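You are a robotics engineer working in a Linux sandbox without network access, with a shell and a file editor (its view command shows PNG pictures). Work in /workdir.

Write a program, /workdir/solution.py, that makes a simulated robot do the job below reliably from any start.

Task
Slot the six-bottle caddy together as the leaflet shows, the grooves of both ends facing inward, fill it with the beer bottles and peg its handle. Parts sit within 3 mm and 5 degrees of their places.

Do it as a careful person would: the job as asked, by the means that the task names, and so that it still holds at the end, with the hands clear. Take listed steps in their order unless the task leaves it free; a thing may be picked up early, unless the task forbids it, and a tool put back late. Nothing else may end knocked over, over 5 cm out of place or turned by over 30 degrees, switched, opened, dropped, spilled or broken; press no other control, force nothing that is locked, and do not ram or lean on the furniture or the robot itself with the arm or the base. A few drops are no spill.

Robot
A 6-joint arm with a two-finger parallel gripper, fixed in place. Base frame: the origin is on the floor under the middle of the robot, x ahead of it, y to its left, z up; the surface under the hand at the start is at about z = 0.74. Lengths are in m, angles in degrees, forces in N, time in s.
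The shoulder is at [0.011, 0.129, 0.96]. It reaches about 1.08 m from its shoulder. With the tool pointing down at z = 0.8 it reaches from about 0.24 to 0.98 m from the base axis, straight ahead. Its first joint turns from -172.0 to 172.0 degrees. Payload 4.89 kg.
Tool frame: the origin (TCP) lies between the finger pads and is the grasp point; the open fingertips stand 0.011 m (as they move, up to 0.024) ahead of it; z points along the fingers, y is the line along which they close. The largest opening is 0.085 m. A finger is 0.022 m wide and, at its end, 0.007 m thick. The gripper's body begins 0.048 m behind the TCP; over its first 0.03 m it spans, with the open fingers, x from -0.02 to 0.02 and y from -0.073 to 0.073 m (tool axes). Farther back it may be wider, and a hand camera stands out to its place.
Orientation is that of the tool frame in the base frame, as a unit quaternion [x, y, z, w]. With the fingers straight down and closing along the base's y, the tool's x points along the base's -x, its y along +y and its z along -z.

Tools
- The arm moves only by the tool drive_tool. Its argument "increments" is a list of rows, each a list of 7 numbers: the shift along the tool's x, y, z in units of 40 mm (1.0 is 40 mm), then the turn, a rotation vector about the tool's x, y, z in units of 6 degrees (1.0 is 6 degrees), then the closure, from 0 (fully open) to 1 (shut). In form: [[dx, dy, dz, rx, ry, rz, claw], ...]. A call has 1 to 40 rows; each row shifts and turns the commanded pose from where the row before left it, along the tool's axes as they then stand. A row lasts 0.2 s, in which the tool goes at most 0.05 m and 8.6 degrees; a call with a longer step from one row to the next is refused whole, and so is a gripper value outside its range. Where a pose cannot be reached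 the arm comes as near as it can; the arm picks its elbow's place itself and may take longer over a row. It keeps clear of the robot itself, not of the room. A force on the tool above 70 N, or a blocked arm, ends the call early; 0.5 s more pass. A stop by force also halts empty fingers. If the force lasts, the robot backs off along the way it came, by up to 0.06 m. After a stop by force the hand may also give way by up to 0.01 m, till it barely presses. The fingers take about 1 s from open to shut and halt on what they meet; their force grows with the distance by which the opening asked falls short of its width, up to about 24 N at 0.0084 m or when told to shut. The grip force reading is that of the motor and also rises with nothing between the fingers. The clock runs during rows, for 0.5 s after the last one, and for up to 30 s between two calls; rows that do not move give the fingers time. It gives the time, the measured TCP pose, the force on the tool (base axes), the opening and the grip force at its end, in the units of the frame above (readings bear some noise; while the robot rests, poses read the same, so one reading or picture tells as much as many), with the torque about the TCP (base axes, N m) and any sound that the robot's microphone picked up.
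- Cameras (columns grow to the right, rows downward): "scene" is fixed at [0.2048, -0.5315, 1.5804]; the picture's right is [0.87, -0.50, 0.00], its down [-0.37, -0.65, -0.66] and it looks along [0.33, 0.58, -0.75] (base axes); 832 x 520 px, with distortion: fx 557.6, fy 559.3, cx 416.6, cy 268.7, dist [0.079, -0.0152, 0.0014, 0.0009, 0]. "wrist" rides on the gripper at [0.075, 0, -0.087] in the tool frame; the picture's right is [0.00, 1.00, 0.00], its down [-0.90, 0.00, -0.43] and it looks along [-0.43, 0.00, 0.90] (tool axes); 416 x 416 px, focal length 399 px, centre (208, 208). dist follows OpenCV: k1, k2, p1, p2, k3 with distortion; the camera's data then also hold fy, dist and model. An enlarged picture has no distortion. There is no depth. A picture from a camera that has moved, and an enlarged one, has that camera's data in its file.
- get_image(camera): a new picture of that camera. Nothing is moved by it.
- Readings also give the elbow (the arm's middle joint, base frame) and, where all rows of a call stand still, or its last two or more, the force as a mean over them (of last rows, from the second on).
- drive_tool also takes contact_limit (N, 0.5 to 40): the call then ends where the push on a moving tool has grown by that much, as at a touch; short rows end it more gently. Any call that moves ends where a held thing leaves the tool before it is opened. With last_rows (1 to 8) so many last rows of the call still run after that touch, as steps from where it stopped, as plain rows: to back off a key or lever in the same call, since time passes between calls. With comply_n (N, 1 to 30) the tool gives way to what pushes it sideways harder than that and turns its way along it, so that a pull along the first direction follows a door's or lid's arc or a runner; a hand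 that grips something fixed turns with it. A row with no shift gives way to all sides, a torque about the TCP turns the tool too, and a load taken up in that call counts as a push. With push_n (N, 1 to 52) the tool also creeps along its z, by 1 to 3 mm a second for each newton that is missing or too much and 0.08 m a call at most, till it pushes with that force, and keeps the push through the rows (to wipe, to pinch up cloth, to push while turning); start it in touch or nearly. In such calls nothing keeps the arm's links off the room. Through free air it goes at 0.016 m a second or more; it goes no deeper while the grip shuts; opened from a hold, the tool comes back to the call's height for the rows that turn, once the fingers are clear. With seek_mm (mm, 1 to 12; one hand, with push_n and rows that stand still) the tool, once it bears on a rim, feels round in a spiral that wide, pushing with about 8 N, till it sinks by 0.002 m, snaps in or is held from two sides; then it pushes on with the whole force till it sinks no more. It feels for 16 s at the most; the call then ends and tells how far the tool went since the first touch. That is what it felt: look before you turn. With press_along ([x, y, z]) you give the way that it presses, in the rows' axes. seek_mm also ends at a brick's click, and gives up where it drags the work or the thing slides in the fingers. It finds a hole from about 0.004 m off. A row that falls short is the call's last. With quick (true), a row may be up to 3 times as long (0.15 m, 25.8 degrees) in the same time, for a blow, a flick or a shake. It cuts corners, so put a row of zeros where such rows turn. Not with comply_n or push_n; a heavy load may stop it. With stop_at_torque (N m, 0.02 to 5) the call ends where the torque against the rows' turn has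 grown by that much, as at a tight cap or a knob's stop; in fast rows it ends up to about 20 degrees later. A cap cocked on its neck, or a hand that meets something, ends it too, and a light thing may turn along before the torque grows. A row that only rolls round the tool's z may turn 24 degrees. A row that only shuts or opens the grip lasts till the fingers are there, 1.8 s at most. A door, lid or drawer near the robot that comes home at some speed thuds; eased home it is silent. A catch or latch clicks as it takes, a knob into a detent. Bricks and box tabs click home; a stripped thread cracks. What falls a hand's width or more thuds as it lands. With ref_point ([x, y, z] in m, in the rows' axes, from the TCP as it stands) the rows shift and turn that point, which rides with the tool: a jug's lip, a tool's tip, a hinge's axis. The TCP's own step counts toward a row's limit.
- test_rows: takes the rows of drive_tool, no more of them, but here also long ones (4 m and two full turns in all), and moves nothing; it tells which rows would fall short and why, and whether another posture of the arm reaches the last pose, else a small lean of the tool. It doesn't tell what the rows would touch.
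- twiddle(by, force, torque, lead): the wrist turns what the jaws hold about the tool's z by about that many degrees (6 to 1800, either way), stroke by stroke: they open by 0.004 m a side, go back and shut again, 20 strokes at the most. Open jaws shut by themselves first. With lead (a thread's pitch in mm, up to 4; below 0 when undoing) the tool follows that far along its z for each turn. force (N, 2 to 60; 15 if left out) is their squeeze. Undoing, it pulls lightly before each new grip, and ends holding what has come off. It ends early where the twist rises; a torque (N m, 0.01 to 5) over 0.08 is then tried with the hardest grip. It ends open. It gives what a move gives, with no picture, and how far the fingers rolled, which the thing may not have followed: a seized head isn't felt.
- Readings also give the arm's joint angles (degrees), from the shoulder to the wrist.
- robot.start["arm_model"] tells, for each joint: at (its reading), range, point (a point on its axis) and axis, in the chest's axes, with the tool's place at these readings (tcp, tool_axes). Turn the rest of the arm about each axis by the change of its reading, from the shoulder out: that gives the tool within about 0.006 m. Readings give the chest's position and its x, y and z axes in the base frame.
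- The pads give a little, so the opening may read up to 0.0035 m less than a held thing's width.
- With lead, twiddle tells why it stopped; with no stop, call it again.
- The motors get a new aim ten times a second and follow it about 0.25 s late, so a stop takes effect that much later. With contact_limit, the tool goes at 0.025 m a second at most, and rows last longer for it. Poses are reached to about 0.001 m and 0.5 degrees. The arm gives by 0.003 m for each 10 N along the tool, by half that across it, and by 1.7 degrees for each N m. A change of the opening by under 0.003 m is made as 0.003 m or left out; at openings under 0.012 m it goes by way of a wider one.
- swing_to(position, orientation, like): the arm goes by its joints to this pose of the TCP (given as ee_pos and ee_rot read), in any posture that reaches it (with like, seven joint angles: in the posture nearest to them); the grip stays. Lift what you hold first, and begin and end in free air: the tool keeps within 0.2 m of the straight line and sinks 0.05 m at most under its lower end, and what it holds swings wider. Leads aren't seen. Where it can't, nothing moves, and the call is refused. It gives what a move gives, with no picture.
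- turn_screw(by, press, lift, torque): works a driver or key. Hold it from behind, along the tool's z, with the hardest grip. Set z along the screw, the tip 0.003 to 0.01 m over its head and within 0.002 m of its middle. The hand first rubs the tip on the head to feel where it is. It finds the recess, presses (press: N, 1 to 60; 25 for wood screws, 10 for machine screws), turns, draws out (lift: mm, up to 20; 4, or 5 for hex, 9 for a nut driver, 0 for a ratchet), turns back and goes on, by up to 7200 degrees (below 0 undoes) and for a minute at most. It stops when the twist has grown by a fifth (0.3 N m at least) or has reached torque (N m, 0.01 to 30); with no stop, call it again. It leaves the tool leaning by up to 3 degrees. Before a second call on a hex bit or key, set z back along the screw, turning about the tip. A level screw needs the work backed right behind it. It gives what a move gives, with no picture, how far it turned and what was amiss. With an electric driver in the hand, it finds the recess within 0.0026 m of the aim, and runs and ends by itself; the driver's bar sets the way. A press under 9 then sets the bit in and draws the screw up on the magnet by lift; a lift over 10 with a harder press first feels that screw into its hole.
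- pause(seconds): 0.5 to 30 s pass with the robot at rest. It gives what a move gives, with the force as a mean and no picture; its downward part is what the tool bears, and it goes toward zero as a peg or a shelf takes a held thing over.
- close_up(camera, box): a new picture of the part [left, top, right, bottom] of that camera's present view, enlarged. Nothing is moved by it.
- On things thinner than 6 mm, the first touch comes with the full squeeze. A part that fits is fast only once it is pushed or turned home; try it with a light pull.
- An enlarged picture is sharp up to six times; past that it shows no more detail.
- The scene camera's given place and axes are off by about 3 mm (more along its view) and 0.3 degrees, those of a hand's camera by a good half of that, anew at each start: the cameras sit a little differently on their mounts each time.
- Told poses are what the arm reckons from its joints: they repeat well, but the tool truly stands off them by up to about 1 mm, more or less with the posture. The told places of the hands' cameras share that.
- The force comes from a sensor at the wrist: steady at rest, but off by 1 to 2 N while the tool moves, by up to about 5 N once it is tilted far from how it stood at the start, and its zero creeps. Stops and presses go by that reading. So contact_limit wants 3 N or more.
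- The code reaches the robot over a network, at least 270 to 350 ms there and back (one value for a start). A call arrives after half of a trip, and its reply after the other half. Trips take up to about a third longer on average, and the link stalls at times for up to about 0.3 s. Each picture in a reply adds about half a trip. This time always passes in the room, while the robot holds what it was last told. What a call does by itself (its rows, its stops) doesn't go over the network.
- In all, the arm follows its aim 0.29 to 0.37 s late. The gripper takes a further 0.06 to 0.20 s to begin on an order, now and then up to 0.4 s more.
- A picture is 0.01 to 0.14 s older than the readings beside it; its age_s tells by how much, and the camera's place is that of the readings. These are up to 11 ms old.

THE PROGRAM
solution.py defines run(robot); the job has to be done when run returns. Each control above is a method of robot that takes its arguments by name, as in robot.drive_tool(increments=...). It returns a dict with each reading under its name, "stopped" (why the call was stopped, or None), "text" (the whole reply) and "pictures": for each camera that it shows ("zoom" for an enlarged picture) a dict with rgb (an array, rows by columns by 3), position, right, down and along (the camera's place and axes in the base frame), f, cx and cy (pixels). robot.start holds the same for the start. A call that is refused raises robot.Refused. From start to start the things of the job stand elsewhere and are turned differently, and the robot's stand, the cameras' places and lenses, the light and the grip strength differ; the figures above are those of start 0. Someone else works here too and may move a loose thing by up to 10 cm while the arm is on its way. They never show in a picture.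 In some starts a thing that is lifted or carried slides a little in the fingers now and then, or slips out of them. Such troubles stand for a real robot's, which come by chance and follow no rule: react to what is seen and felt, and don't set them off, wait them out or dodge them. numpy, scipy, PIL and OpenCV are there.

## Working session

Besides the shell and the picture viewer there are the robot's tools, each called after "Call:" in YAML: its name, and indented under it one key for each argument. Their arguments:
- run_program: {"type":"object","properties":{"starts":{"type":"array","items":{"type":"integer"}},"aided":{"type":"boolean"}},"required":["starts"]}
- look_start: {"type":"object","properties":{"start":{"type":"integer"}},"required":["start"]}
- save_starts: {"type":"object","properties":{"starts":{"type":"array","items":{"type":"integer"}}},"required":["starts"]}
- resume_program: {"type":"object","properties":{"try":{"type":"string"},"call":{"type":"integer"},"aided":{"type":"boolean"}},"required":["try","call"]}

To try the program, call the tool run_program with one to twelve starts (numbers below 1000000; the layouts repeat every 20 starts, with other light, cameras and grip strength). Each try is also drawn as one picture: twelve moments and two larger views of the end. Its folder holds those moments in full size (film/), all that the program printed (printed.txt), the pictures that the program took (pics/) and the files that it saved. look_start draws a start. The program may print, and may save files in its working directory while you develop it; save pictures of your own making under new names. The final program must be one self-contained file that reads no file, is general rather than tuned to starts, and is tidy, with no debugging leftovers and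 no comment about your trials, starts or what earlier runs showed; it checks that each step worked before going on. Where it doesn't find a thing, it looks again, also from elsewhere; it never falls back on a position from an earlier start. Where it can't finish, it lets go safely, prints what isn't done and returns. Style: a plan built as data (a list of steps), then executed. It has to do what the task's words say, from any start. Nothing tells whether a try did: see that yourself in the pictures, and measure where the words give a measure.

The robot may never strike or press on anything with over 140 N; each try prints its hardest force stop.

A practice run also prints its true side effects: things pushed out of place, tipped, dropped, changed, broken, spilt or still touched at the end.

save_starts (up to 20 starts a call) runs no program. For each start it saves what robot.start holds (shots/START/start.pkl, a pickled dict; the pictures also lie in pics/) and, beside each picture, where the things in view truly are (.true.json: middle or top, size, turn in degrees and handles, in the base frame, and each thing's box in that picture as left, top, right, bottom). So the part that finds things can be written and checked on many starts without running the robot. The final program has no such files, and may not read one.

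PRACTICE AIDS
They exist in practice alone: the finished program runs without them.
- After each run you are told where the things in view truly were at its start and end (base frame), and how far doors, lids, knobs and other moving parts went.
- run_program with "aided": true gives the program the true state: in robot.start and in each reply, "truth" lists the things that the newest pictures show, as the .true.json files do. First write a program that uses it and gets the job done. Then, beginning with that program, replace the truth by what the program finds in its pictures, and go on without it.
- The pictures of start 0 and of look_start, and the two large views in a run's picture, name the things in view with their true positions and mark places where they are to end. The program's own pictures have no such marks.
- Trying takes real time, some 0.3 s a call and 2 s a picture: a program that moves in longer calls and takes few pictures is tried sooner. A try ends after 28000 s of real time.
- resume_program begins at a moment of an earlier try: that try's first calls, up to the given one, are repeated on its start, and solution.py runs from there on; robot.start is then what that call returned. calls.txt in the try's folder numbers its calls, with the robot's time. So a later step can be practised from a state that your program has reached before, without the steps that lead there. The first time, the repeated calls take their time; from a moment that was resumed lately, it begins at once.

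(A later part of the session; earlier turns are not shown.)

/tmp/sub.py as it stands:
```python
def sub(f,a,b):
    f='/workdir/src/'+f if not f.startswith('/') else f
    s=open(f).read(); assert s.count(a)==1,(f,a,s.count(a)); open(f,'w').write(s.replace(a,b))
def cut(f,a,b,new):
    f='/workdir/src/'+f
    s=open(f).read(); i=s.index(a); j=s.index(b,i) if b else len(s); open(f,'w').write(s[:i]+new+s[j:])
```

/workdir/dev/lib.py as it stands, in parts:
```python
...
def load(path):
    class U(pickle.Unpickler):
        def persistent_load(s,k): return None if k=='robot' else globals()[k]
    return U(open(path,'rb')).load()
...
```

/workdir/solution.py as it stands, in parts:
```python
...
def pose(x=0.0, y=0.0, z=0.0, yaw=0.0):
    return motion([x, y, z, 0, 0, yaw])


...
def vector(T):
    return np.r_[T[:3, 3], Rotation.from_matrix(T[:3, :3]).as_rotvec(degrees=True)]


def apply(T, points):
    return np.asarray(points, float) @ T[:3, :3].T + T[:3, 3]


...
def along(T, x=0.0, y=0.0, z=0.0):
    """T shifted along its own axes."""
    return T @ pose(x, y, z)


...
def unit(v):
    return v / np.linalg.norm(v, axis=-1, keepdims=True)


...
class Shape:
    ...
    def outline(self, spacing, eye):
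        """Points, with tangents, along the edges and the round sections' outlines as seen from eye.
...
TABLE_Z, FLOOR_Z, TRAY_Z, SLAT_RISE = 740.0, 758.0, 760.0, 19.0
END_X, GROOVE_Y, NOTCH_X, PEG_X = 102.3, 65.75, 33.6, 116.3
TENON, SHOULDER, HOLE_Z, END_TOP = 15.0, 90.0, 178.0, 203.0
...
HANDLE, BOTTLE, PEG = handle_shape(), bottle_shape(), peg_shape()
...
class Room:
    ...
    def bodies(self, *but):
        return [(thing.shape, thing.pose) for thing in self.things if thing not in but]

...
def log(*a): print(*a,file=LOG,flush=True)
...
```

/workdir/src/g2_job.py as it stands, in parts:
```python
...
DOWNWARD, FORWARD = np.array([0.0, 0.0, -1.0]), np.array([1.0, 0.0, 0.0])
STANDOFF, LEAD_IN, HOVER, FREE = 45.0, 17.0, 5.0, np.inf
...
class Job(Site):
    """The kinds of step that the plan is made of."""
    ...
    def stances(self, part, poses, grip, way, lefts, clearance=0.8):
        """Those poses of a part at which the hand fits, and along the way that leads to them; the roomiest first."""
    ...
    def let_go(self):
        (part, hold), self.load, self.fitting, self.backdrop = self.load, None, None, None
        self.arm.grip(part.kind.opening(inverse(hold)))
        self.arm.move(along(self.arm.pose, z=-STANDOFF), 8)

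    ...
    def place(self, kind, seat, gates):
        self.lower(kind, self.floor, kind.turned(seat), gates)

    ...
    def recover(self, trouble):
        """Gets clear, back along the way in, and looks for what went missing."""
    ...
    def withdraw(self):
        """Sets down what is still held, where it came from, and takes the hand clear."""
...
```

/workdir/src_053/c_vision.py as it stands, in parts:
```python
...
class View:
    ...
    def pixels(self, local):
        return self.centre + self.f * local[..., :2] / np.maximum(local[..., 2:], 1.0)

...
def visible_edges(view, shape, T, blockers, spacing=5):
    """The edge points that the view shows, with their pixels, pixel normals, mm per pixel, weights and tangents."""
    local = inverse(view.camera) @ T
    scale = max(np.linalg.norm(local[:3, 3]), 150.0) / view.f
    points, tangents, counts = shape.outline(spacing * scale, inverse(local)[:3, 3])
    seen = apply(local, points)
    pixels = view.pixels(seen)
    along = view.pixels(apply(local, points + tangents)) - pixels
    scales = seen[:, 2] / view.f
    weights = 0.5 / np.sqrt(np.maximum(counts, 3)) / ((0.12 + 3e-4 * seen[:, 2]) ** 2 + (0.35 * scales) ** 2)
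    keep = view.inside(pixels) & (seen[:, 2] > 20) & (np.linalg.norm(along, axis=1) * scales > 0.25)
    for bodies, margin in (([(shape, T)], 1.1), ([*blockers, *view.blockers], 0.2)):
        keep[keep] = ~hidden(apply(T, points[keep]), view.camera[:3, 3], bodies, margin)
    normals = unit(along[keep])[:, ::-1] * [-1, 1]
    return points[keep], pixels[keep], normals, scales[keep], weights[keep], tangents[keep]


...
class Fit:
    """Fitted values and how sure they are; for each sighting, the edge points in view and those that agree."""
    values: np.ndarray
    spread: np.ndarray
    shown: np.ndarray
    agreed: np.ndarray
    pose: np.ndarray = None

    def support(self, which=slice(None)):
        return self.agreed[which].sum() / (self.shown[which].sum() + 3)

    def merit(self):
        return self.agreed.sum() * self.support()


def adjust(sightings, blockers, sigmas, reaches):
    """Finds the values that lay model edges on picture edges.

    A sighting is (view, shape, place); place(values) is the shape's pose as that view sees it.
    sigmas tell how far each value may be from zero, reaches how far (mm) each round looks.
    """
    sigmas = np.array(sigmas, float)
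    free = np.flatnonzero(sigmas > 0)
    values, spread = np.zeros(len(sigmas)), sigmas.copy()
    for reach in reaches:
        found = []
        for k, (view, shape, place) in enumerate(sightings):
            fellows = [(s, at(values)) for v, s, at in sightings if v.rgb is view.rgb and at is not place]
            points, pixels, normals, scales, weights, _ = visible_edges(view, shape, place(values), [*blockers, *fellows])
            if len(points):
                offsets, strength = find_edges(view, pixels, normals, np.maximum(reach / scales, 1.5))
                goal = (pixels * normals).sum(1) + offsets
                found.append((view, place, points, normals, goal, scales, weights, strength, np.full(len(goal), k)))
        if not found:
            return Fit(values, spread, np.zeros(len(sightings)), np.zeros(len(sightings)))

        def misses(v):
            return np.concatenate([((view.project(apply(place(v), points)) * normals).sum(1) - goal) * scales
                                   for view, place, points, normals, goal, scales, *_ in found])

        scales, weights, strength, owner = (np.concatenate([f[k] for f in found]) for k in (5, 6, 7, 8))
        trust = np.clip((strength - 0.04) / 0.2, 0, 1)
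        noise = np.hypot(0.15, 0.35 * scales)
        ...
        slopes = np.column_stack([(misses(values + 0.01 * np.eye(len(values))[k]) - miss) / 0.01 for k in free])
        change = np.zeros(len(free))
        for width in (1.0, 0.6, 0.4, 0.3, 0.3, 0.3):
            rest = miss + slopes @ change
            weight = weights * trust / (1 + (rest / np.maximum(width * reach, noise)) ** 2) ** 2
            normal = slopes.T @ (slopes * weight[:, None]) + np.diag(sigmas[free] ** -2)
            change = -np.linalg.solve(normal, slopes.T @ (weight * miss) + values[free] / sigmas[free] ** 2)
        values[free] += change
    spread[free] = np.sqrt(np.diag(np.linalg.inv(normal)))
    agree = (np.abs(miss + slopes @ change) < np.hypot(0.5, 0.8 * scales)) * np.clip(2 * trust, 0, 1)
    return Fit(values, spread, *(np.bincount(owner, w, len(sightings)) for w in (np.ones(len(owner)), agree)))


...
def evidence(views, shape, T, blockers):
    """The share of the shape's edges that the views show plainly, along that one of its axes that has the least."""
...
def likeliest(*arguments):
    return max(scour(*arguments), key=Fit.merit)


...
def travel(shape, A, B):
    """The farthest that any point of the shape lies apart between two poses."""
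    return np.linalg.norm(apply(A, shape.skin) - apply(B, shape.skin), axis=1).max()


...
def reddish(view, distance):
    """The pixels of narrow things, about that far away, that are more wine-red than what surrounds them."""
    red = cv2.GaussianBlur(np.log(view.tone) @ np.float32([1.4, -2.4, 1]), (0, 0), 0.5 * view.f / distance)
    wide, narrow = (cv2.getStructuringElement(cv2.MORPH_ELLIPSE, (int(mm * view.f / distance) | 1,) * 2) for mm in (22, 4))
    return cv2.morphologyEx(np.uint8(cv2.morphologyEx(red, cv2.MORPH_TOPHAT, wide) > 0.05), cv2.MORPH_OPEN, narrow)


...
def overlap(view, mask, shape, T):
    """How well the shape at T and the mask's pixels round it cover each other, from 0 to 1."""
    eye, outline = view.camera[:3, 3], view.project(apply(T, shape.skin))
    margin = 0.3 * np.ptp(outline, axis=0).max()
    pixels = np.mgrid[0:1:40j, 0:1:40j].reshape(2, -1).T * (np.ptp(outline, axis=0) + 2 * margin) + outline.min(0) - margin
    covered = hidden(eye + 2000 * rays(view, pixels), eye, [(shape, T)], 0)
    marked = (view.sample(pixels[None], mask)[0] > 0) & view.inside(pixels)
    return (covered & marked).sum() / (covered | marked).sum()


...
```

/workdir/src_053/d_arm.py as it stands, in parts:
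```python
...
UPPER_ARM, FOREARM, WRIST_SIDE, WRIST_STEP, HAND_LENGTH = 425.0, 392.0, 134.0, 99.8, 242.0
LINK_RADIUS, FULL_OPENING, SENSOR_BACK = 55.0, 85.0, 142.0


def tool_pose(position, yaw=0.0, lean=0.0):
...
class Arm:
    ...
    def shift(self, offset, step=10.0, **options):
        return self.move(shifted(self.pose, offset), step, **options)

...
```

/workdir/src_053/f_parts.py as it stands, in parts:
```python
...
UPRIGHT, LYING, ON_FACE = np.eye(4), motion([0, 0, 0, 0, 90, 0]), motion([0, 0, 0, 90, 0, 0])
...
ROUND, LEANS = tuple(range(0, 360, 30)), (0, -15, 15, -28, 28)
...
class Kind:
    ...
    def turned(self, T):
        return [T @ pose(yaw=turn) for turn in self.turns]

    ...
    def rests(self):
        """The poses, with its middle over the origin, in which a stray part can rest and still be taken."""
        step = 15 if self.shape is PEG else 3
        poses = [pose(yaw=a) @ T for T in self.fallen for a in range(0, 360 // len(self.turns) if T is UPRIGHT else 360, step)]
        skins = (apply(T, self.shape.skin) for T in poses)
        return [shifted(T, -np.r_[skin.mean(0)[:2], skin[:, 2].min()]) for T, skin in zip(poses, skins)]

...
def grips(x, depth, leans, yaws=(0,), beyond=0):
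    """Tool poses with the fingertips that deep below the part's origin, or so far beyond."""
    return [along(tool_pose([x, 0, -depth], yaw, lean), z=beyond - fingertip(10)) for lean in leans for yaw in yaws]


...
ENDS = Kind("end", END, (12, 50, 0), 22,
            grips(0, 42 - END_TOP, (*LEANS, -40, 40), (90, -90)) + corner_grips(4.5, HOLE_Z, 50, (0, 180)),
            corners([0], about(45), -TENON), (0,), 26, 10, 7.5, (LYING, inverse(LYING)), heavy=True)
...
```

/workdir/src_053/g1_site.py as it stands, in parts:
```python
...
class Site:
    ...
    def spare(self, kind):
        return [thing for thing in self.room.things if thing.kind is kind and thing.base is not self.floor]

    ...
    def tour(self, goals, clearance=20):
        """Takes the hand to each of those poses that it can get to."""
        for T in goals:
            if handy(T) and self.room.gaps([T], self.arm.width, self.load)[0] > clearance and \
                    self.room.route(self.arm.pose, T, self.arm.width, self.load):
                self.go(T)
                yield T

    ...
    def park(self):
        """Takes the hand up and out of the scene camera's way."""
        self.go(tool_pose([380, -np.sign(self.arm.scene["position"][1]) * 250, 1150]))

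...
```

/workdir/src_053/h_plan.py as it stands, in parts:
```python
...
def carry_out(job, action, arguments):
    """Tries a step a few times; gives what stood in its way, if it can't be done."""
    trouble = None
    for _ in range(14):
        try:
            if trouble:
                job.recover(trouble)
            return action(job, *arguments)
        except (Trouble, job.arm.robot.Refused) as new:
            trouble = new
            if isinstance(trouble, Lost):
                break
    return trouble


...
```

```bash
cd /workdir; sed -n 270,520p src/g2_job.py; cat dev/debug.py
```

```text
        fitting = Fitting(self, base, inverse(base.pose) @ ends[0], way, lefts[1])
        self.show(fitting.goal(fitting.start) @ inverse(hold))
        self.go(fitting.goal(fitting.start) @ inverse(self.load[1]))
        self.fitting = fitting
        return fitting

    def lower(self, kind, base, seats, gates):
        """Lowers a part of that kind to one of the seats, past the gates: (distance from the seat, play) pairs."""
        fitting = self.bring(kind, base, seats, DOWNWARD, (0, gates[0][0] + LEAD_IN))
        for gate in gates:
            fitting.thread(*gate)
        fitting.advance(0, 8, kind.push, kind.slack)
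        part, seat = fitting.part, base.pose @ fitting.seat
        self.let_go()
        part.pose = seat @ pose(*np.clip((inverse(seat) @ part.pose)[:2, 3], -1, 1))
        part.base, part.seat = self.floor, inverse(self.floor.pose) @ seat
        self.make_sure(part)

    def make_sure(self, part):
        """Checks that a part that was let go sits in its place."""
        seen = self.sight(self.floor, (part, AT_REST))[0] > (0.62 if part.kind is PEGS else 0.4)
        if not seen and (finding := self.examine(part, [part.pose], (AT_REST, AT_REST)))[0] > 0.5:
            seen, part.pose = True, finding[1]
        miss = vector(inverse(self.floor.pose @ part.seat) @ part.pose)
        log('  placed', miss, 'floor', vector(self.floor.pose))
        good = seen and np.linalg.norm(miss[:3]) < 3 and np.linalg.norm(miss[3:]) < 5
        part.base = self.floor if good else None
        if not good:
            text = f"the {part.kind.name} does not sit in its place"
            raise Trouble(text) if seen else Missing(text, part)

    def place(self, kind, seat, gates):
        self.lower(kind, self.floor, kind.turned(seat), gates)

    def holes(self, T):
        """Where the holes of both ends are along a handle at T, the rear one first."""
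        return np.sort([apply(inverse(T) @ end.pose, [0, 0, HOLE_Z])[0] for end in self.built(ENDS)])

    def start_handle(self, gate):
        """Pushes the handle through one end until it balances there; the end leans along with it."""
        seats = HANDLES.turned(pose(z=HOLE_Z + HANDLE_HEIGHT / 2) @ AFLOAT)
        fitting = self.bring(HANDLES, self.floor, seats, FORWARD, (END_X, gate[0] + LEAD_IN))
        fitting.thread(*gate)
        fitting.advance(END_X, limit=5)
        self.ends_lean = True
        for _ in range(4):
            fitting.sight()
            short = self.holes(fitting.part.pose)[0]
            if short < 1.5:
                break
            self.shift(fitting.direction() * short, 3, contact_limit=4)
        self.let_go()
        fitting.part.base, fitting.part.seat = self.floor, fitting.seat @ inverse(AFLOAT)

    def find_handle(self, handle):
        """Measures the ends and the handle from several sides; in one end alone it may have tipped and moved with it."""
        seat = self.floor.pose @ handle.seat
        ahead = (inverse(seat) @ handle.pose)[0, 3]
        level, hole, tips = along(seat, ahead), along(seat, -END_X, 0, -HANDLE_HEIGHT / 2), ahead < END_X - HANDLE_HALF
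        views = self.all_round(np.concatenate([apply(T, HANDLE.skin) for T in (level, seat)]), 380, 3)
        self.lean(self.built(ENDS), views)
        fit = likeliest(views, HANDLE, level, (22, 1, 0, 0, 9 * tips, 1), (2, 0.7, 1, 0.5, tips, 1), self.room.bodies(handle), hole)
        log('  handle', [v.n for v in views], vector(inverse(seat) @ fit.pose), fit.agreed / (fit.shown + 3), self.holes(seat) - about(END_X))
        if fit.support() < 0.4:
            raise Missing("the handle is not where it was", self.floor)
        handle.pose = shifted(fit.pose, UP * (hole - fit.pose @ inverse(level) @ hole)[2, 3])

    def retake(self, handle):
        """Takes the handle between the ends."""
        seat = self.floor.pose @ handle.seat
        for grip in SECOND_HOLDS:
            if self.stances(handle, [seat], grip, FORWARD, (0, END_X)) and self.stances(handle, [handle.pose], grip, DOWNWARD, (0, 0)):
                self.go(along(handle.pose @ grip, z=-STANDOFF))
                self.sight(self.floor)
                return self.take(handle, grip, (0, 0.5, 0.1, 0, 0.1, 0.5))
        raise Trouble("no room for the hand on the handle")

    def straighten(self, fitting):
        """Stands the ends upright, which lean along with the handle and stay so on the slats that they shift.

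        The handle bears on the end that leans more and draws it back, and then lifts off both.
        """
        for _ in range(5):
            fitting.sight()
            leans = self.holes(fitting.goal()) - about(END_X)
            log('  holes', leans, fitting.miss())
            fitting.align(0, (2, 2, 2))
            if np.abs(leans).max() < 2.5:
                return
            k, home = np.abs(leans).argmax(), self.arm.pose
            side, ahead = 2 * k - 1, fitting.direction() * leans[k]
            bearing = about_frame(along(fitting.goal(), x=-side * END_X), [0, 0, 0, 0, 0.9 * side, 0]) @ home
            path = between(home, shifted(home, ahead), 4) + [shifted(bearing, ahead)] * 2
            path += between(path[-1], bearing, 3) + [bearing]
            self.check(self.arm.drive(path + [shifted(home, UP * z) for z in np.repeat([0, 1.2, 2.4, 0], 3)]))

    def finish_handle(self, gate):
        """Pushes the handle on through the other end."""
        handle, = self.built(HANDLES)
        self.find_handle(handle)
        self.retake(handle)
        fitting = self.fitting = Fitting(self, self.floor, handle.seat @ AFLOAT, FORWARD)
        fitting.sight()
        if fitting.left() > gate[0] - 12:
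            fitting.align(fitting.left(), (FREE, 1.5, 1.5))
            fitting.thread(*gate)
        fitting.advance(0, limit=5)
        self.straighten(Fitting(self, self.floor, handle.seat, FORWARD))
        self.let_go()
        self.find_handle(handle)
        self.sight(self.floor, (handle, (2, 0.5, 0.3, 0.2, 0.2, 0.2)))
        seat = self.floor.pose @ handle.seat
        log('  holes', self.holes(seat) - about(END_X), vector(inverse(seat) @ handle.pose))
        if np.abs(self.holes(seat) - about(END_X)).max() > 4.5 or np.linalg.norm((handle.pose - seat)[:3, 3]) > 2.3:
            raise Trouble("the handle and the ends do not sit in their places")

    def peg(self, outward, gate):
        """Sets a peg in the handle's hole at the far or the near end."""
        handle, = self.built(HANDLES)
        side = np.sign(handle.pose[:3, 0] @ self.floor.pose[:3, 0]) * outward
        seats = [pose(side * PEG_X, 0, 28, 90 * (1 + side) + yaw) for yaw in range(-75, 76, 25)]
        self.lower(PEGS, handle, seats, [gate])

    def perches(self, part):
        """Poses in which a lying part is easy to take: a peg on its tray's free middle, a board across two caps."""
        kind = part.kind
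        if kind is PEGS:
            middle = apply(part.home[0].pose, [-1, 80, 7.5])
            return [T for yaw in (0, 40, -40, 80, -80) for T in kind.turned(pose(*middle, yaw) @ LYING @ pose(z=20))]
        (_, thickness, height), caps = kind.widths, [bottle.pose[:3, 3] for bottle in self.spare(BOTTLES)]
        span, turns = (130, (0,)) if kind.shape is SLAT else (110, (0, -15, 15))
        pairs = [pose(*(a + b) / 2, np.degrees(np.arctan2(*(b - a)[1::-1])) + turn)
                 for a, b, turn in product(caps, caps, turns) if 60 < np.linalg.norm(b - a) < span]
        poses = [along(pair, 28 * (kind.shape is SLAT), -height / 2, thickness / 2) @ ON_FACE for pair in pairs]
        return [T for grip in kind.grips for T in self.stances(part, poses, grip, DOWNWARD, (0, kind.lift), 2)]

    def perch(self, part):
        """Moves a part that lies awkwardly to a perch; tells whether a side hold on it was possible."""
        kind, rests = part.kind, self.perches(part) if part.kind.side_holds and part.pose[2, 2] < 0.5 else ()
        try:
            self.pick(*self.choose([part], kind.side_holds, rests, DOWNWARD, (0, LEAD_IN)))
        except Awkward:
            return False
        hold = self.load[1]
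        for rest in self.stances(part, rests, inverse(hold), DOWNWARD, (0, LEAD_IN), -6)[:1]:
            self.go(shifted(rest, UP * LEAD_IN) @ inverse(hold))
        self.shift(DOWNWARD * (LEAD_IN - 1), 2, contact_limit=4)
        self.let_go()
        return True

    def drag(self, board):
        """Draws a lying board away from what crowds it, under the shut fingers; tells whether it did."""
        points, across = apply(board.pose, board.shape.skin), board.pose[:3, 2]
        if ON_FACE is not board.kind.fallen[0] or abs(across[2]) > 0.2:
            return False
        gaps = {way: self.room.gap(points + way * across + 17 * UP, board) - abs(way) / 10 for way in range(-25, 26, 5)}
        way = max(gaps, key=gaps.get)
        if gaps[way] < gaps[0] + 3:
            return False
        top = np.r_[points.mean(0)[:2], points[:, 2].max() + fingertip(0) + 10] + 4 * np.sign(way) * across
        self.arm.grip(0)
        for _ in self.tour((tool_pose(top, heading(board.pose) + turn) for turn in (90, -90)), 0):
            self.shift(DOWNWARD * 14, 2, contact_limit=4)
            self.shift(way * across, 3, push_n=6)
            self.shift(UP * STANDOFF)
            board.pose = shifted(board.pose, way * across * [1, 1, 0])
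            return True
        return False

    def make_room(self, part):
        """Stands the short dividers aside, on which the long one may have fallen; tells whether it moved any.

        They are pushed askew and hard to see then, so wide fingers take them by their outer ends.
        """
        arm, (tray, _) = self.arm, part.home
        shorts = [thing for thing in self.members(tray) if thing.kind is SHORT and part.kind is LONG]
        for short in shorts:
            holds = grips(np.sign(short.home[1][1, 3]) * 47, 12, (0,), (0, 180))
            tool = min((tray.pose @ short.home[1] @ hold for hold in holds), key=lambda T: abs(roll(T)))
            arm.grip(36)
            self.go(along(tool, z=-STANDOFF))
            if not arm.move(tool, 5, contact_limit=4):
                arm.grip(0)
            if abs(arm.width - SHORT.widths[1]) < 3.5:
                self.load, short.base = (short, inverse(tool) @ tray.pose @ short.home[1]), None
                self.shift(UP * 20, 4)
                self.shift(tray.pose[:3, 0] * 105)
                self.shift(DOWNWARD * 20, 2, contact_limit=4)
                self.let_go()
            else:
                self.recover(None)
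        return not all(short.base for short in shorts)

    def regain(self, part):
        while not self.find_part(part):
            if not self.make_room(part):
                raise Lost(f"the {part.kind.name} was not found where it can be taken")

    def ease(self, part):
        """Brings a part that lies awkwardly to where it can be taken, or else doubts that it lies there."""
        if self.drag(part):
            self.regain(part)
        if not self.perch(part):
            if not self.make_room(part):
                part.misses += (part.pose,)
            self.regain(part)

    def recover(self, trouble):
        """Gets clear, back along the way in, and looks for what went missing."""
        arm, fitting, self.fitting = self.arm, self.fitting, None
        if self.load and self.load[0].base is self.floor:
            if fitting and fitting.left() < fitting.start - 4:
                self.shift(fitting.direction() * -3, 3)
                self.shift(fitting.direction() * (fitting.left() - fitting.start), 3, contact_limit=5)
            self.let_go()
        elif self.load and fitting:
            fitting.back_out(fitting.start)
        elif not self.load:
            arm.grip(max(arm.width + 12, 30) if arm.asked == 0 else arm.asked)
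            if self.room.gaps([arm.pose], arm.width)[0] < 10:
                arm.move(along(arm.pose, z=-STANDOFF), 5, contact_limit=10)
        if isinstance(trouble, Missing) and trouble.thing is self.floor:
            before = self.floor.pose
            self.find_group(self.floor)
            self.least_support -= 0.1 * (travel(FLOOR, before, self.floor.pose) < 8)
        elif isinstance(trouble, Missing) and trouble.thing.base is not self.floor:
            self.regain(trouble.thing)
        elif isinstance(trouble, Awkward):
            self.ease(trouble.thing)

    def withdraw(self):
        """Sets down what is still held, where it came from, and takes the hand clear."""
        if self.load and self.load[0].base is None:
            part, hold = self.load
            tray, seat = part.home
            for _ in self.tour((along(T, z=part.kind.lift + 10) @ inverse(hold) for T in part.kind.turned(tray.pose @ seat)), 0):
                self.shift(DOWNWARD * (part.kind.lift + 12), 2, contact_limit=4)
                break
            else:
                return
        if self.load:
            self.let_go()
        self.park()


# ---- development wrapper
import pickle,sys,os,time,traceback,io
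np.set_printoptions(precision=2,suppress=True,linewidth=200)
LOG=open('log.txt','w'); ORDER=open('order.txt','w'); FITS=open('fits.pkl','wb'); TRUTH=open('truth.pkl','wb')
def log(*a): print(*a,file=LOG,flush=True)
class Proxy:
    def __init__(s,r,n=0): s.r=r; s.n=n; s.start=r.start
    def __getattr__(s,k):
        f=getattr(s.r,k)
        if k=='Refused': return f
        def g(**kw):
            s.n+=1; out=f(**kw)
            for p in (out.get('pictures') or {}).values(): p['n']=s.n; ORDER.write(f'{s.n}\n'); ORDER.flush()
            if out.get('pictures') and out.get('truth'): pickle.dump((s.n,JOB[0].arm.pose if JOB else None,out['truth']),TRUTH); TRUTH.flush()
            if k=='drive_tool':
                rows=np.array(kw['increments']); o={a:b for a,b in kw.items() if a!='increments'}
                snd={a:b for a,b in out.items() if a not in KNOWN}
                log(f"   d{s.n} t{out['time']:.0f} r{len(rows)}",np.round(np.array(out['ee_pos'])*1000,1),'F',np.array(out['contact_force']),'M',np.array(out['wrist_torque'])+np.cross(Rotation.from_quat(out['ee_rot']).as_matrix()[:,2]*.142,out['contact_force']),'w%.1f'%(out['width']*1000),o or '',(out['stopped'] or '')[:60],snd or '',EXTRA(out))
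            return out
        return g
KNOWN={'stopped','text','time','ee_pos','ee_rot','contact_force','wrist_torque','width','grip_force','joint angles','elbow','chest position','chest axes','pictures','truth','mean force',"joints allow a turn about the tool's z of"}
EXTRA=lambda out:''
_print=print
_vinit=View.__init__
def vinit(s,p): _vinit(s,p); s.n=p.get('n',0)
View.__init__=vinit
_adjust=adjust
def adjust(sightings,bl,sigmas,reaches):
    t=time.time(); f=_adjust(sightings,bl,sigmas,reaches)
    recs=[]
    for v,sh,pl in sightings:
        a=visible_edges(v,sh,pl(f.values),[*bl,*[(s,at(f.values)) for w,s,at in sightings if w.rgb is v.rgb and at is not pl]]); recs.append((v.n,a[1].astype('f4')))
    inner=any(f.name in ('new_hold','scour') for f in traceback.extract_stack(limit=7))
    if not inner: pickle.dump(recs,FITS); FITS.flush()
    if len(reaches) and not QUIET and not inner and sys._getframe(2).f_code.co_name not in ('<genexpr>',) and sys._getframe(3).f_code.co_name not in ('<genexpr>','spot','slid'): log('  fit',sorted({v.n for v,*_ in sightings}),*[f.values[i:i+6] for i in range(6*(len(f.values)>12 or len(sightings)==2),len(f.values),6)],'sup',(f.agreed/(f.shown+3)),f.shown.astype(int),'%.1fs'%(time.time()-t))
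    return f
QUIET=False
def trace(cls,name,after):
    f=getattr(cls,name)
    def g(s,*a,**k):
        r=f(s,*a,**k); after(s,r,*a,**k); return r
    setattr(cls,name,g)
trace(Fitting,'feel',lambda s,r,level,*a:log('  feel',[int(i) for i in r],'level %.1f left %.1f'%(level,s.left()),'miss',s.miss().ravel(),'felt',vector(s.felt)))
trace(Fitting,'align',lambda s,r,left,*a:log('  align',s.arm.robot.n,s.miss(left).ravel()))
trace(Fitting,'advance',lambda s,r,left,*a,**k:log('  advance %.1f -> %.1f'%(left,s.left())))
trace(Job,'choose',lambda s,r,parts,grips,*a:log('  choose',r[0].pose[:3,3],'grip',[i for i,g in enumerate(grips) if g is r[1]],'roll',round(roll(r[0].pose@r[1]))))
NAMED={k:v for k,v in list(globals().items()) if isinstance(v,(Shape,Kind))}
def save(job,i,extra=None):
    nm={id(v):k for k,v in NAMED.items()}
    class P(pickle.Pickler):
        def persistent_id(s,o):
            if id(o) in nm: return nm[id(o)]
            if isinstance(o,Proxy): return 'robot'
            if isinstance(o,type) and o.__name__ in ('Job','Arm','Room','Thing','Shape','View','Fitting'): return o.__name__
    P(open(f'state{i}.pkl' if extra is None else f'{i}.pkl','wb')).dump((job,job.arm.robot.n if extra is None else extra))
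View.__getstate__=lambda s:{k:v for k,v in s.__dict__.items() if k not in ('tone','layers','unexplained')}
def _setstate(s,d): s.__dict__.update(d); s.tone=cv2.GaussianBlur(np.sqrt(s.rgb.astype(np.float32)+8),(0,0),0.7); s.layers=[s.tone]; s.unexplained=np.ones(s.rgb.shape[:2],np.float32)
View.__setstate__=_setstate
_match=Site.match
def match(s,*a):
    save(s,f'match{a[2].n}',a); return _match(s,*a)
Site.match=match
JOB=[]
def restore(path,robot):
    class U(pickle.Unpickler):
        def persistent_load(s,k): return robot if k=='robot' else globals()[k]
    job,robot.n=U(open(path,'rb')).load(); job.__dict__.setdefault('least_support',0.6); return job
_recover=Job.recover
def recover(s,e):
    if e:
        r=s.arm.robot; log('TROUBLE',r.n,repr(e)); print(STEP[0],r.n,e); save(s,f'trouble{r.n}',STEP[0])
        r.get_image(camera='wrist'); r.get_image(camera='scene')
    _recover(s,e)
Job.recover=recover
trace(Site,'new_hold',lambda s,r,n,f,b:r and log('  SLID' if travel(s.load[0].shape,s.gripped,s.load[1])>2.5 else '  rehold',n.n,'show'*b,vector(inverse(pose(z=14))@s.gripped@inverse(s.load[1])@pose(z=14))[[0,2,4]]))
STEP=[0]
def run(robot):
    robot=Proxy(robot); first=0
    pending=[]
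    if RESUME and RESUME[1]>30:
        job=restore(f'/workdir/runs/{RESUME[0]}/trouble{RESUME[1]}.pkl',robot); first,robot.n=robot.n,RESUME[1]
        pending=[Missing('resumed',[t for t in job.room.things if t.kind and t.base is None][0])]
    elif RESUME: job=restore(f'/workdir/runs/{RESUME[0]}/state{RESUME[1]}.pkl',robot); first=RESUME[1]
    else: job=Job(robot)
    t0=time.time(); JOB.append(job)
    try:
        for i,(name,action,*args) in list(enumerate(PLAN))[first:LAST]:
            STEP[0]=i; save(job,i); log(f'STEP {i} {name} call {robot.n} real {time.time()-t0:.0f} cpu {time.process_time():.0f}')
            def act(*a):
                if pending: raise pending.pop()
                return action(*a)
            e=carry_out(job,act,args)
            if e: log('GAVE UP',repr(e)); print('gave up',i,e); break
        else: save(job,i+1); print('done')
        log(f'END call {robot.n} real {time.time()-t0:.0f} cpu {time.process_time():.0f}')
        job.recover(None); job.withdraw(); robot.get_image(camera='scene')
    except Exception as e:
        log('FAILED',traceback.format_exc()); print('step',STEP,repr(e))
```

```bash
cd /workdir; cat /tmp/sub.py; cat > /tmp/e.py <<'EOF'
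import sys; sys.path.insert(0,'/tmp')
from sub import *
sub('c_vision.py','''    along = view.pixels(apply(local, points + tangents)) - pixels
''','''    runs = view.pixels(apply(local, points + tangents)) - pixels
''')
sub('c_vision.py','(np.linalg.norm(along, axis=1) * scales > 0.25)','(np.linalg.norm(runs, axis=1) * scales > 0.25)')
sub('c_vision.py','normals = unit(along[keep])','normals = unit(runs[keep])')
sub('c_vision.py','''    """Fitted values and how sure they are; for each sighting, the edge points in view and those that agree."""
    values: np.ndarray
    spread: np.ndarray
''','''    """Fitted values; for each sighting, the edge points in view and those that agree."""
    values: np.ndarray
''')
sub('c_vision.py','    values, spread = np.zeros(len(sigmas)), sigmas.copy()\n','    values = np.zeros(len(sigmas))\n')
sub('c_vision.py','return Fit(values, spread, np.zeros','return Fit(values, np.zeros')
sub('c_vision.py','    spread[free] = np.sqrt(np.diag(np.linalg.inv(normal)))\n','')
sub('c_vision.py','return Fit(values, spread, *(','return Fit(values, *(')
EOF
python3 /tmp/e.py; grep -n spread src/*.py
cat > dev/final.sh <<'EOF'
#!/bin/bash
cd /workdir; cat src/[a-h]*.py | grep -v '^ *log(' | python3 -c "import sys; print(sys.stdin.read().rstrip())" > solution.py
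python3 -m py_compile solution.py
EOF
chmod +x dev/final.sh; dev/final.sh
cat > /tmp/unused.py <<'EOF'
import ast,collections,re
src=open('/workdir/solution.py').read(); t=ast.parse(src)
loads=collections.Counter(); stores=collections.Counter()
for n in ast.walk(t):
    if isinstance(n,ast.Name): (loads if isinstance(n.ctx,ast.Load) else stores)[n.id]+=1
    elif isinstance(n,ast.Attribute): (loads if isinstance(n.ctx,ast.Load) else stores)[n.attr]+=1
    elif isinstance(n,(ast.FunctionDef,ast.ClassDef)): stores[n.name]+=1
    elif isinstance(n,ast.alias): stores[n.asname or n.name]+=1
    elif isinstance(n,ast.arg): stores[n.arg]+=1
print('never read:',[k for k in stores if not loads[k]])
for f in ast.walk(t):
    if isinstance(f,ast.FunctionDef):
        l={n.id for n in ast.walk(f) if isinstance(n,ast.Name) and isinstance(n.ctx,ast.Load)}
        s={n.id for n in ast.walk(f) if isinstance(n,ast.Name) and isinstance(n.ctx,ast.Store)}|{a.arg for a in f.args.args}
        u=s-l-{'_','self'}
        if u: print(f.name,u)
print([ (i+1,len(l)) for i,l in enumerate(src.splitlines()) if len(l)>120])
EOF
python3 /tmp/unused.py; df -h /workdir | tail -1; du -sh runs
```

```text
def sub(f,a,b):
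    f='/workdir/src/'+f if not f.startswith('/') else f
    s=open(f).read(); assert s.count(a)==1,(f,a,s.count(a)); open(f,'w').write(s.replace(a,b))
def cut(f,a,b,new):
    f='/workdir/src/'+f
    s=open(f).read(); i=s.index(a); j=s.index(b,i) if b else len(s); open(f,'w').write(s[:i]+new+s[j:])
never read: ['_']
[(328, 121), (418, 122), (584, 123), (596, 123), (649, 121), (656, 124), (722, 122), (755, 121), (921, 127), (941, 124), (966, 121), (1187, 122), (1268, 122), (1270, 121), (1279, 124), (1351, 124), (1355, 123), (1370, 123), (1638, 121), (1698, 121), (1704, 132), (1713, 135), (1875, 129), (1898, 124)]
/dev/vda        252G   14G   68G  18% /
13G	runs
```

```bash
cd /workdir; awk 'length>120 && !/^ *log\(/ {print FILENAME":"FNR": "$0}' src/*.py
```

```text
src/c_vision.py:44:         return np.all((pixels > margin) & (pixels < self.size - margin), axis=-1) & (self.unexplained[rows, columns] > 0)
src/c_vision.py:134:             points, pixels, normals, scales, weights, _ = visible_edges(view, shape, place(values), [*blockers, *fellows])
src/c_vision.py:300:     wide, narrow = (cv2.getStructuringElement(cv2.MORPH_ELLIPSE, (int(mm * view.f / distance) | 1,) * 2) for mm in (22, 4))
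src/c_vision.py:312:     pixels = np.mgrid[0:1:40j, 0:1:40j].reshape(2, -1).T * (np.ptp(outline, axis=0) + 2 * margin) + outline.min(0) - margin
src/d_arm.py:37:     """The corners of the arm from the shoulder to the hand; None where the pose is out of reach, less a spare margin."""
src/d_arm.py:44:     rise = np.arctan2(tip[2], tip @ ahead) + np.arccos((UPPER_ARM ** 2 + span ** 2 - FOREARM ** 2) / (2 * UPPER_ARM * span))
src/d_arm.py:110:             rows = [[*map(float, vector(inverse(a) @ b) / [40, 40, 40, 6, 6, 6]), claw] for a, b in zip(poses, poses[1:])]
src/d_arm.py:143:         return self.robot.close_up(camera=camera, box=[*map(int, corner), *map(int, corner + sides)])["pictures"]["zoom"]
src/f_parts.py:40:         poses = [pose(yaw=a) @ T for T in self.fallen for a in range(0, 360 // len(self.turns) if T is UPRIGHT else 360, step)]
src/f_parts.py:60:     """Tool poses that take a lying part there with the pads' lowest corners; they lean the other way once it is upright."""
src/f_parts.py:85: BOTTLES = Kind("bottle", BOTTLE, (26.5, 26.5, 0), 21.5, grips(0, 22, LEANS) + grips(0, 5, (45, -45, 60, -60), beyond=12),
src/g1_site.py:186:         """A picture from the hand and one from afar that shows those things, framed like the backdrop if there is one."""
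src/g1_site.py:267:             needed = min(8 + 0.08 * now.shown[1], 3 * travel(part.shape, fit.pose, now.pose) - 7 if broadside else np.inf)
src/g1_site.py:269:             return far_gain + near_gain - max(needed, 0) if fit.support(1) > 0.5 and (broadside or far_gain > 10) else -1
src/g1_site.py:278:         """Looks for the caddy or a tray round its last place, from one side after another; gives the view that shows it."""
src/g1_site.py:350:         found = sorted(((evidence(views, part.shape, fit.pose, others), fit.pose) for fit in fits), key=first, reverse=True)
src/g1_site.py:355:         """How plainly the part shows from close by, from several sides, at the best pose round the guesses; and that pose.
src/g1_site.py:370:                     share = fit.support() > 0.55 and all(overlap(v, reddish(v, away), PEG, fit.pose) > 0.45 for v in views)
src/g2_job.py:264:             parts = sorted(self.spare(kind), key=lambda part: (part.base is not None, -np.linalg.norm(part.pose[:2, 3])))
src/g2_job.py:325:         """Measures the ends and the handle from several sides; in one end alone it may have tipped and moved with it."""
src/g2_job.py:331:         fit = likeliest(views, HANDLE, level, (22, 1, 0, 0, 9 * tips, 1), (2, 0.7, 1, 0.5, tips, 1), self.room.bodies(handle), hole)
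src/g2_job.py:341:             if self.stances(handle, [seat], grip, FORWARD, (0, END_X)) and self.stances(handle, [handle.pose], grip, DOWNWARD, (0, 0)):
src/g2_job.py:505:             for _ in self.tour((along(T, z=part.kind.lift + 10) @ inverse(hold) for T in part.kind.turned(tray.pose @ seat)), 0):
src/h_plan.py:14:     *[("end", Job.place, ENDS, pose(x, 0, 0, yaw), [(TENON, (0.55, 0.9, FREE))]) for x, yaw in ((END_X, 180), (-END_X, 0))],
```

```bash
cd /workdir; cat > /tmp/e.py <<'EOF'
import sys; sys.path.insert(0,'/tmp')
from sub import *
c='c_vision.py'
sub(c,'''        return np.all((pixels > margin) & (pixels < self.size - margin), axis=-1) & (self.unexplained[rows, columns] > 0)
''','''        within = np.all((pixels > margin) & (pixels < self.size - margin), axis=-1)
        return within & (self.unexplained[rows, columns] > 0)
''')
sub(c,'''            fellows = [(s, at(values)) for v, s, at in sightings if v.rgb is view.rgb and at is not place]
            points, pixels, normals, scales, weights, _ = visible_edges(view, shape, place(values), [*blockers, *fellows])
''','''            others = [*blockers, *((s, at(values)) for v, s, at in sightings if v.rgb is view.rgb and at is not place)]
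            points, pixels, normals, scales, weights, _ = visible_edges(view, shape, place(values), others)
''')
sub(c,'''    red = cv2.GaussianBlur(np.log(view.tone) @ np.float32([1.4, -2.4, 1]), (0, 0), 0.5 * view.f / distance)
    wide, narrow = (cv2.getStructuringElement(cv2.MORPH_ELLIPSE, (int(mm * view.f / distance) | 1,) * 2) for mm in (22, 4))
''','''    per_mm = view.f / distance
    red = cv2.GaussianBlur(np.log(view.tone) @ np.float32([1.4, -2.4, 1]), (0, 0), 0.5 * per_mm)
    wide, narrow = (cv2.getStructuringElement(cv2.MORPH_ELLIPSE, (int(mm * per_mm) | 1,) * 2) for mm in (22, 4))
''')
sub(c,'''    margin = 0.3 * np.ptp(outline, axis=0).max()
    pixels = np.mgrid[0:1:40j, 0:1:40j].reshape(2, -1).T * (np.ptp(outline, axis=0) + 2 * margin) + outline.min(0) - margin
''','''    size = np.ptp(outline, axis=0)
    margin = 0.3 * size.max()
    pixels = np.mgrid[0:1:40j, 0:1:40j].reshape(2, -1).T * (size + 2 * margin) + outline.min(0) - margin
''')
d='d_arm.py'
sub(d,'"""The corners of the arm from the shoulder to the hand; None where the pose is out of reach, less a spare margin."""','"""The arm\'s corners from the shoulder to the hand; None where the pose is out of reach, less a spare margin."""')
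sub(d,'''    rise = np.arctan2(tip[2], tip @ ahead) + np.arccos((UPPER_ARM ** 2 + span ** 2 - FOREARM ** 2) / (2 * UPPER_ARM * span))
''','''    bend = np.arccos((UPPER_ARM ** 2 + span ** 2 - FOREARM ** 2) / (2 * UPPER_ARM * span))
    rise = np.arctan2(tip[2], tip @ ahead) + bend
''')
sub(d,'''            rows = [[*map(float, vector(inverse(a) @ b) / [40, 40, 40, 6, 6, 6]), claw] for a, b in zip(poses, poses[1:])]
''','''            rows = [[*map(float, vector(inverse(a) @ b) / ROW_UNITS), claw] for a, b in zip(poses, poses[1:])]
''')
sub(d,'''LINK_RADIUS, FULL_OPENING, SENSOR_BACK = 55.0, 85.0, 142.0
''','''LINK_RADIUS, FULL_OPENING, SENSOR_BACK = 55.0, 85.0, 142.0
ROW_UNITS = (40, 40, 40, 6, 6, 6)
''')
sub(d,'''        return self.robot.close_up(camera=camera, box=[*map(int, corner), *map(int, corner + sides)])["pictures"]["zoom"]
''','''        box = [*map(int, corner), *map(int, corner + sides)]
        return self.robot.close_up(camera=camera, box=box)["pictures"]["zoom"]
''')
f='f_parts.py'
sub(f,'''        step = 15 if self.shape is PEG else 3
        poses = [pose(yaw=a) @ T for T in self.fallen for a in range(0, 360 // len(self.turns) if T is UPRIGHT else 360, step)]
''','''        step, period = 15 if self.shape is PEG else 3, 360 // len(self.turns)
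        poses = [pose(yaw=a) @ T for T in self.fallen for a in range(0, period if T is UPRIGHT else 360, step)]
''')
sub(f,'"""Tool poses that take a lying part there with the pads\' lowest corners; they lean the other way once it is upright."""','"""Tool poses that take a lying part there with the pads\' lowest corners; once it stands they lean the other way."""')
sub(f,'''21.5, grips(0, 22, LEANS) + grips(0, 5, (45, -45, 60, -60), beyond=12),
''','''21.5,
               grips(0, 22, LEANS) + grips(0, 5, (45, -45, 60, -60), beyond=12),
''')
g='g1_site.py'
sub(g,'"""A picture from the hand and one from afar that shows those things, framed like the backdrop if there is one."""','"""A picture from the hand, and one from afar of those things, framed like the backdrop if there is one."""')
sub(g,'''            needed = min(8 + 0.08 * now.shown[1], 3 * travel(part.shape, fit.pose, now.pose) - 7 if broadside else np.inf)
''','''            needed = 8 + 0.08 * now.shown[1]
            if broadside:
                needed = np.clip(3 * travel(part.shape, fit.pose, now.pose) - 7, 0, needed)
''')
sub(g,'return far_gain + near_gain - max(needed, 0) if','return far_gain + near_gain - needed if')
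sub(g,'"""Looks for the caddy or a tray round its last place, from one side after another; gives the view that shows it."""','"""Looks from side after side for the caddy or a tray round its last place; gives the view that shows it."""')
sub(g,'''        found = sorted(((evidence(views, part.shape, fit.pose, others), fit.pose) for fit in fits), key=first, reverse=True)
''','''        found = [(evidence(views, part.shape, fit.pose, others), fit.pose) for fit in fits]
        found.sort(key=first, reverse=True)
''')
sub(g,'"""How plainly the part shows from close by, from several sides, at the best pose round the guesses; and that pose.','"""How plainly the part shows from several close views at the best pose round the guesses; and that pose.')
sub(g,'''                    share = fit.support() > 0.55 and all(overlap(v, reddish(v, away), PEG, fit.pose) > 0.45 for v in views)
''','''                    share = fit.support() > 0.55 and all(
                        overlap(view, reddish(view, away), PEG, fit.pose) > 0.45 for view in views)
''')
j='g2_job.py'
sub(j,'''            parts = sorted(self.spare(kind), key=lambda part: (part.base is not None, -np.linalg.norm(part.pose[:2, 3])))
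''','''            parts = sorted(self.spare(kind), key=lambda part: (part.base is not None, -np.hypot(*part.pose[:2, 3])))
''')
sub(j,'"""Measures the ends and the handle from several sides; in one end alone it may have tipped and moved with it."""','"""Measures the ends and the handle from several sides; in one end alone it may tip and move with that."""')
sub(j,'''        fit = likeliest(views, HANDLE, level, (22, 1, 0, 0, 9 * tips, 1), (2, 0.7, 1, 0.5, tips, 1), self.room.bodies(handle), hole)
''','''        spans, sigmas = (22, 1, 0, 0, 9 * tips, 1), (2, 0.7, 1, 0.5, tips, 1)
        fit = likeliest(views, HANDLE, level, spans, sigmas, self.room.bodies(handle), hole)
''')
sub(j,'''            if self.stances(handle, [seat], grip, FORWARD, (0, END_X)) and self.stances(handle, [handle.pose], grip, DOWNWARD, (0, 0)):
''','''            if self.stances(handle, [seat], grip, FORWARD, (0, END_X)) and \\
                    self.stances(handle, [handle.pose], grip, DOWNWARD, (0, 0)):
''')
cut(j,'    def withdraw(self):',None,'''    def withdraw(self):
        """Sets down what is still held, where it came from if the hand gets there, and takes the hand clear."""
        if self.load and self.load[0].base is None:
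            part, hold = self.load
            tray, seat = part.home
            homes = (along(T, z=part.kind.lift + 10) @ inverse(hold) for T in part.kind.turned(tray.pose @ seat))
            next(self.tour(homes, 0), None)
            self.shift(DOWNWARD * (apply(part.pose, part.shape.skin)[:, 2].min() - TABLE_Z + 3), 2, contact_limit=4)
        if self.load:
            self.let_go()
        self.park()


''')
h='h_plan.py'
sub(h,'''    *[("end", Job.place, ENDS, pose(x, 0, 0, yaw), [(TENON, (0.55, 0.9, FREE))]) for x, yaw in ((END_X, 180), (-END_X, 0))],
''','''    *[("end", Job.place, ENDS, pose(x, 0, 0, yaw), [(TENON, (0.55, 0.9, FREE))])
      for x, yaw in ((END_X, 180), (-END_X, 0))],
''')
sub(h,'''            if trouble:
                job.recover(trouble)
            return action(job, *arguments)
        except (Trouble, job.arm.robot.Refused) as new:
''','''            if trouble:
                print(f"Trying again: {trouble}.")
                job.recover(trouble)
            return action(job, *arguments)
        except (Trouble, job.arm.robot.Refused, ValueError, IndexError) as new:
''')
sub(h,'''    """Tries a step a few times; gives what stood in its way, if it can't be done."""
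''','''    """Tries a step again and again; gives what stood in its way, if it can't be done.

    A search or a fit with nothing to go on raises a ValueError or an IndexError.
    """
''')
EOF
python3 /tmp/e.py && dev/final.sh && python3 /tmp/unused.py; tail -75 solution.py; grep -n '#' solution.py | grep -v -- '-----'; rm -rf runs/052_*; cp -r src src_054
```

```text
never read: ['_']
[]
            self.ease(trouble.thing)

    def withdraw(self):
        """Sets down what is still held, where it came from if the hand gets there, and takes the hand clear."""
        if self.load and self.load[0].base is None:
            part, hold = self.load
            tray, seat = part.home
            homes = (along(T, z=part.kind.lift + 10) @ inverse(hold) for T in part.kind.turned(tray.pose @ seat))
            next(self.tour(homes, 0), None)
            self.shift(DOWNWARD * (apply(part.pose, part.shape.skin)[:, 2].min() - TABLE_Z + 3), 2, contact_limit=4)
        if self.load:
            self.let_go()
        self.park()


# ---------------------------------------------------------------- the plan

# The leaflet stands behind the caddy and leans back; this wedge, placed by the caddy's floor, holds it.
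LEAFLET = Shape().solid([(x, y, z) for y in about(230) for x, z in ((145, 0), (400, 0), (210, 250), (400, 250))])


def slats(kind, layer):
    return [(kind.name, Job.place, kind, pose(0, y, 28 * layer), [(SHOULDER - 28 * (layer - 1), (0.9, 0.55, FREE))])
            for y in about(GROOVE_Y)]


PLAN = [
    ("find the parts", Job.survey),
    *[("end", Job.place, ENDS, pose(x, 0, 0, yaw), [(TENON, (0.55, 0.9, FREE))])
      for x, yaw in ((END_X, 180), (-END_X, 0))],
    *slats(MAPLE, 1), *slats(RED, 2), *slats(MAPLE, 3),
    ("long divider", Job.place, LONG, pose(0, 0, 60), [(END_TOP + 6, (3, FREE, FREE)), (6, (0.7, 0.5, FREE), 1, True)]),
    *[("short divider", Job.place, SHORT, pose(x, 0, 60, 90), [(84, (1.1, FREE, FREE)), (30, (0.75, 0.75, FREE))])
      for x in about(NOTCH_X)],
    *[("bottle", Job.place, BOTTLES, pose(x, y, 166), [(165, (3, 3, FREE)), (84, (2.5, 2.5, FREE)), (3, (1, 1, FREE))])
      for x in (2 * NOTCH_X, 0, -2 * NOTCH_X) for y in about(NOTCH_X)],
    ("handle, first end", Job.start_handle, (END_X + 6 + HANDLE_HALF, (FREE, 0.7, 0.8), 9)),
    ("handle, second end", Job.finish_handle, (HANDLE_HALF - END_X + 6, (FREE, 0.7, 0.8), 9)),
    *[("peg", Job.peg, outward, (15.5, (0.55, 0.55, FREE))) for outward in (1, -1)],
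]


def carry_out(job, action, arguments):
    """Tries a step again and again; gives what stood in its way, if it can't be done.

    A search or a fit with nothing to go on raises a ValueError or an IndexError.
    """
    trouble = None
    for _ in range(14):
        try:
            if trouble:
                print(f"Trying again: {trouble}.")
                job.recover(trouble)
            return action(job, *arguments)
        except (Trouble, job.arm.robot.Refused, ValueError, IndexError) as new:
            trouble = new
            if isinstance(trouble, Lost):
                break
    return trouble


def run(robot):
    job = Job(robot)
    for done, (_, action, *arguments) in enumerate(PLAN):
        trouble = carry_out(job, action, arguments)
        if trouble:
            print(f"Stopped: {trouble}. Not done: {', '.join(name for name, *_ in PLAN[done:])}.")
            break
    else:
        print("The caddy is built, filled and pegged.")
    try:
        job.recover(None)
        job.withdraw()
    except (Trouble, robot.Refused) as trouble:
        print(f"The hand could not withdraw: {trouble}.")
791:    home: tuple = None       # its tray and its place there
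792:    base: object = None      # the tray or the caddy's floor that it now sits on
793:    seat: np.ndarray = None  # its place on the floor, once it is built in
794:    misses: tuple = ()       # poses at which it seemed to be but could not be taken
891:OVER_EDGE = motion([0, 0, 0, 65, 0, 0]), motion([0, 0, 0, 115, 0, 0])  # a board between a tray's rim and the table
900:    widths: tuple            # between pads that close along its x, y or z
901:    margin: float            # by which the fingers are wider as they come and go
902:    grips: list              # tool poses in the part's frame, the best first
903:    tips: np.ndarray         # its leading corners
904:    turns: tuple = (0, 180)  # turns about z that leave the part the same
905:    lift: float = 16         # takes it clear of its tray
906:    push: float = 5          # seats it, in N
907:    slack: float = 10        # by which it may seem short of its seat and yet be past every edge
909:    heavy: bool = False      # it would swing in the fingers if it were lifted lying
910:    side_holds: list = ()    # grips for shifting it where it lies awkwardly
983:# What each tray holds, in the frame of the middle of its top.
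1031:# How far a fit may move a thing: three shifts and three turns.
1391:AFLOAT = pose(z=1.1)  # lifts the handle from the bottom of the holes to their middle
1898:# The leaflet stands behind the caddy and leans back; this wedge, placed by the caddy's floor, holds it.
```

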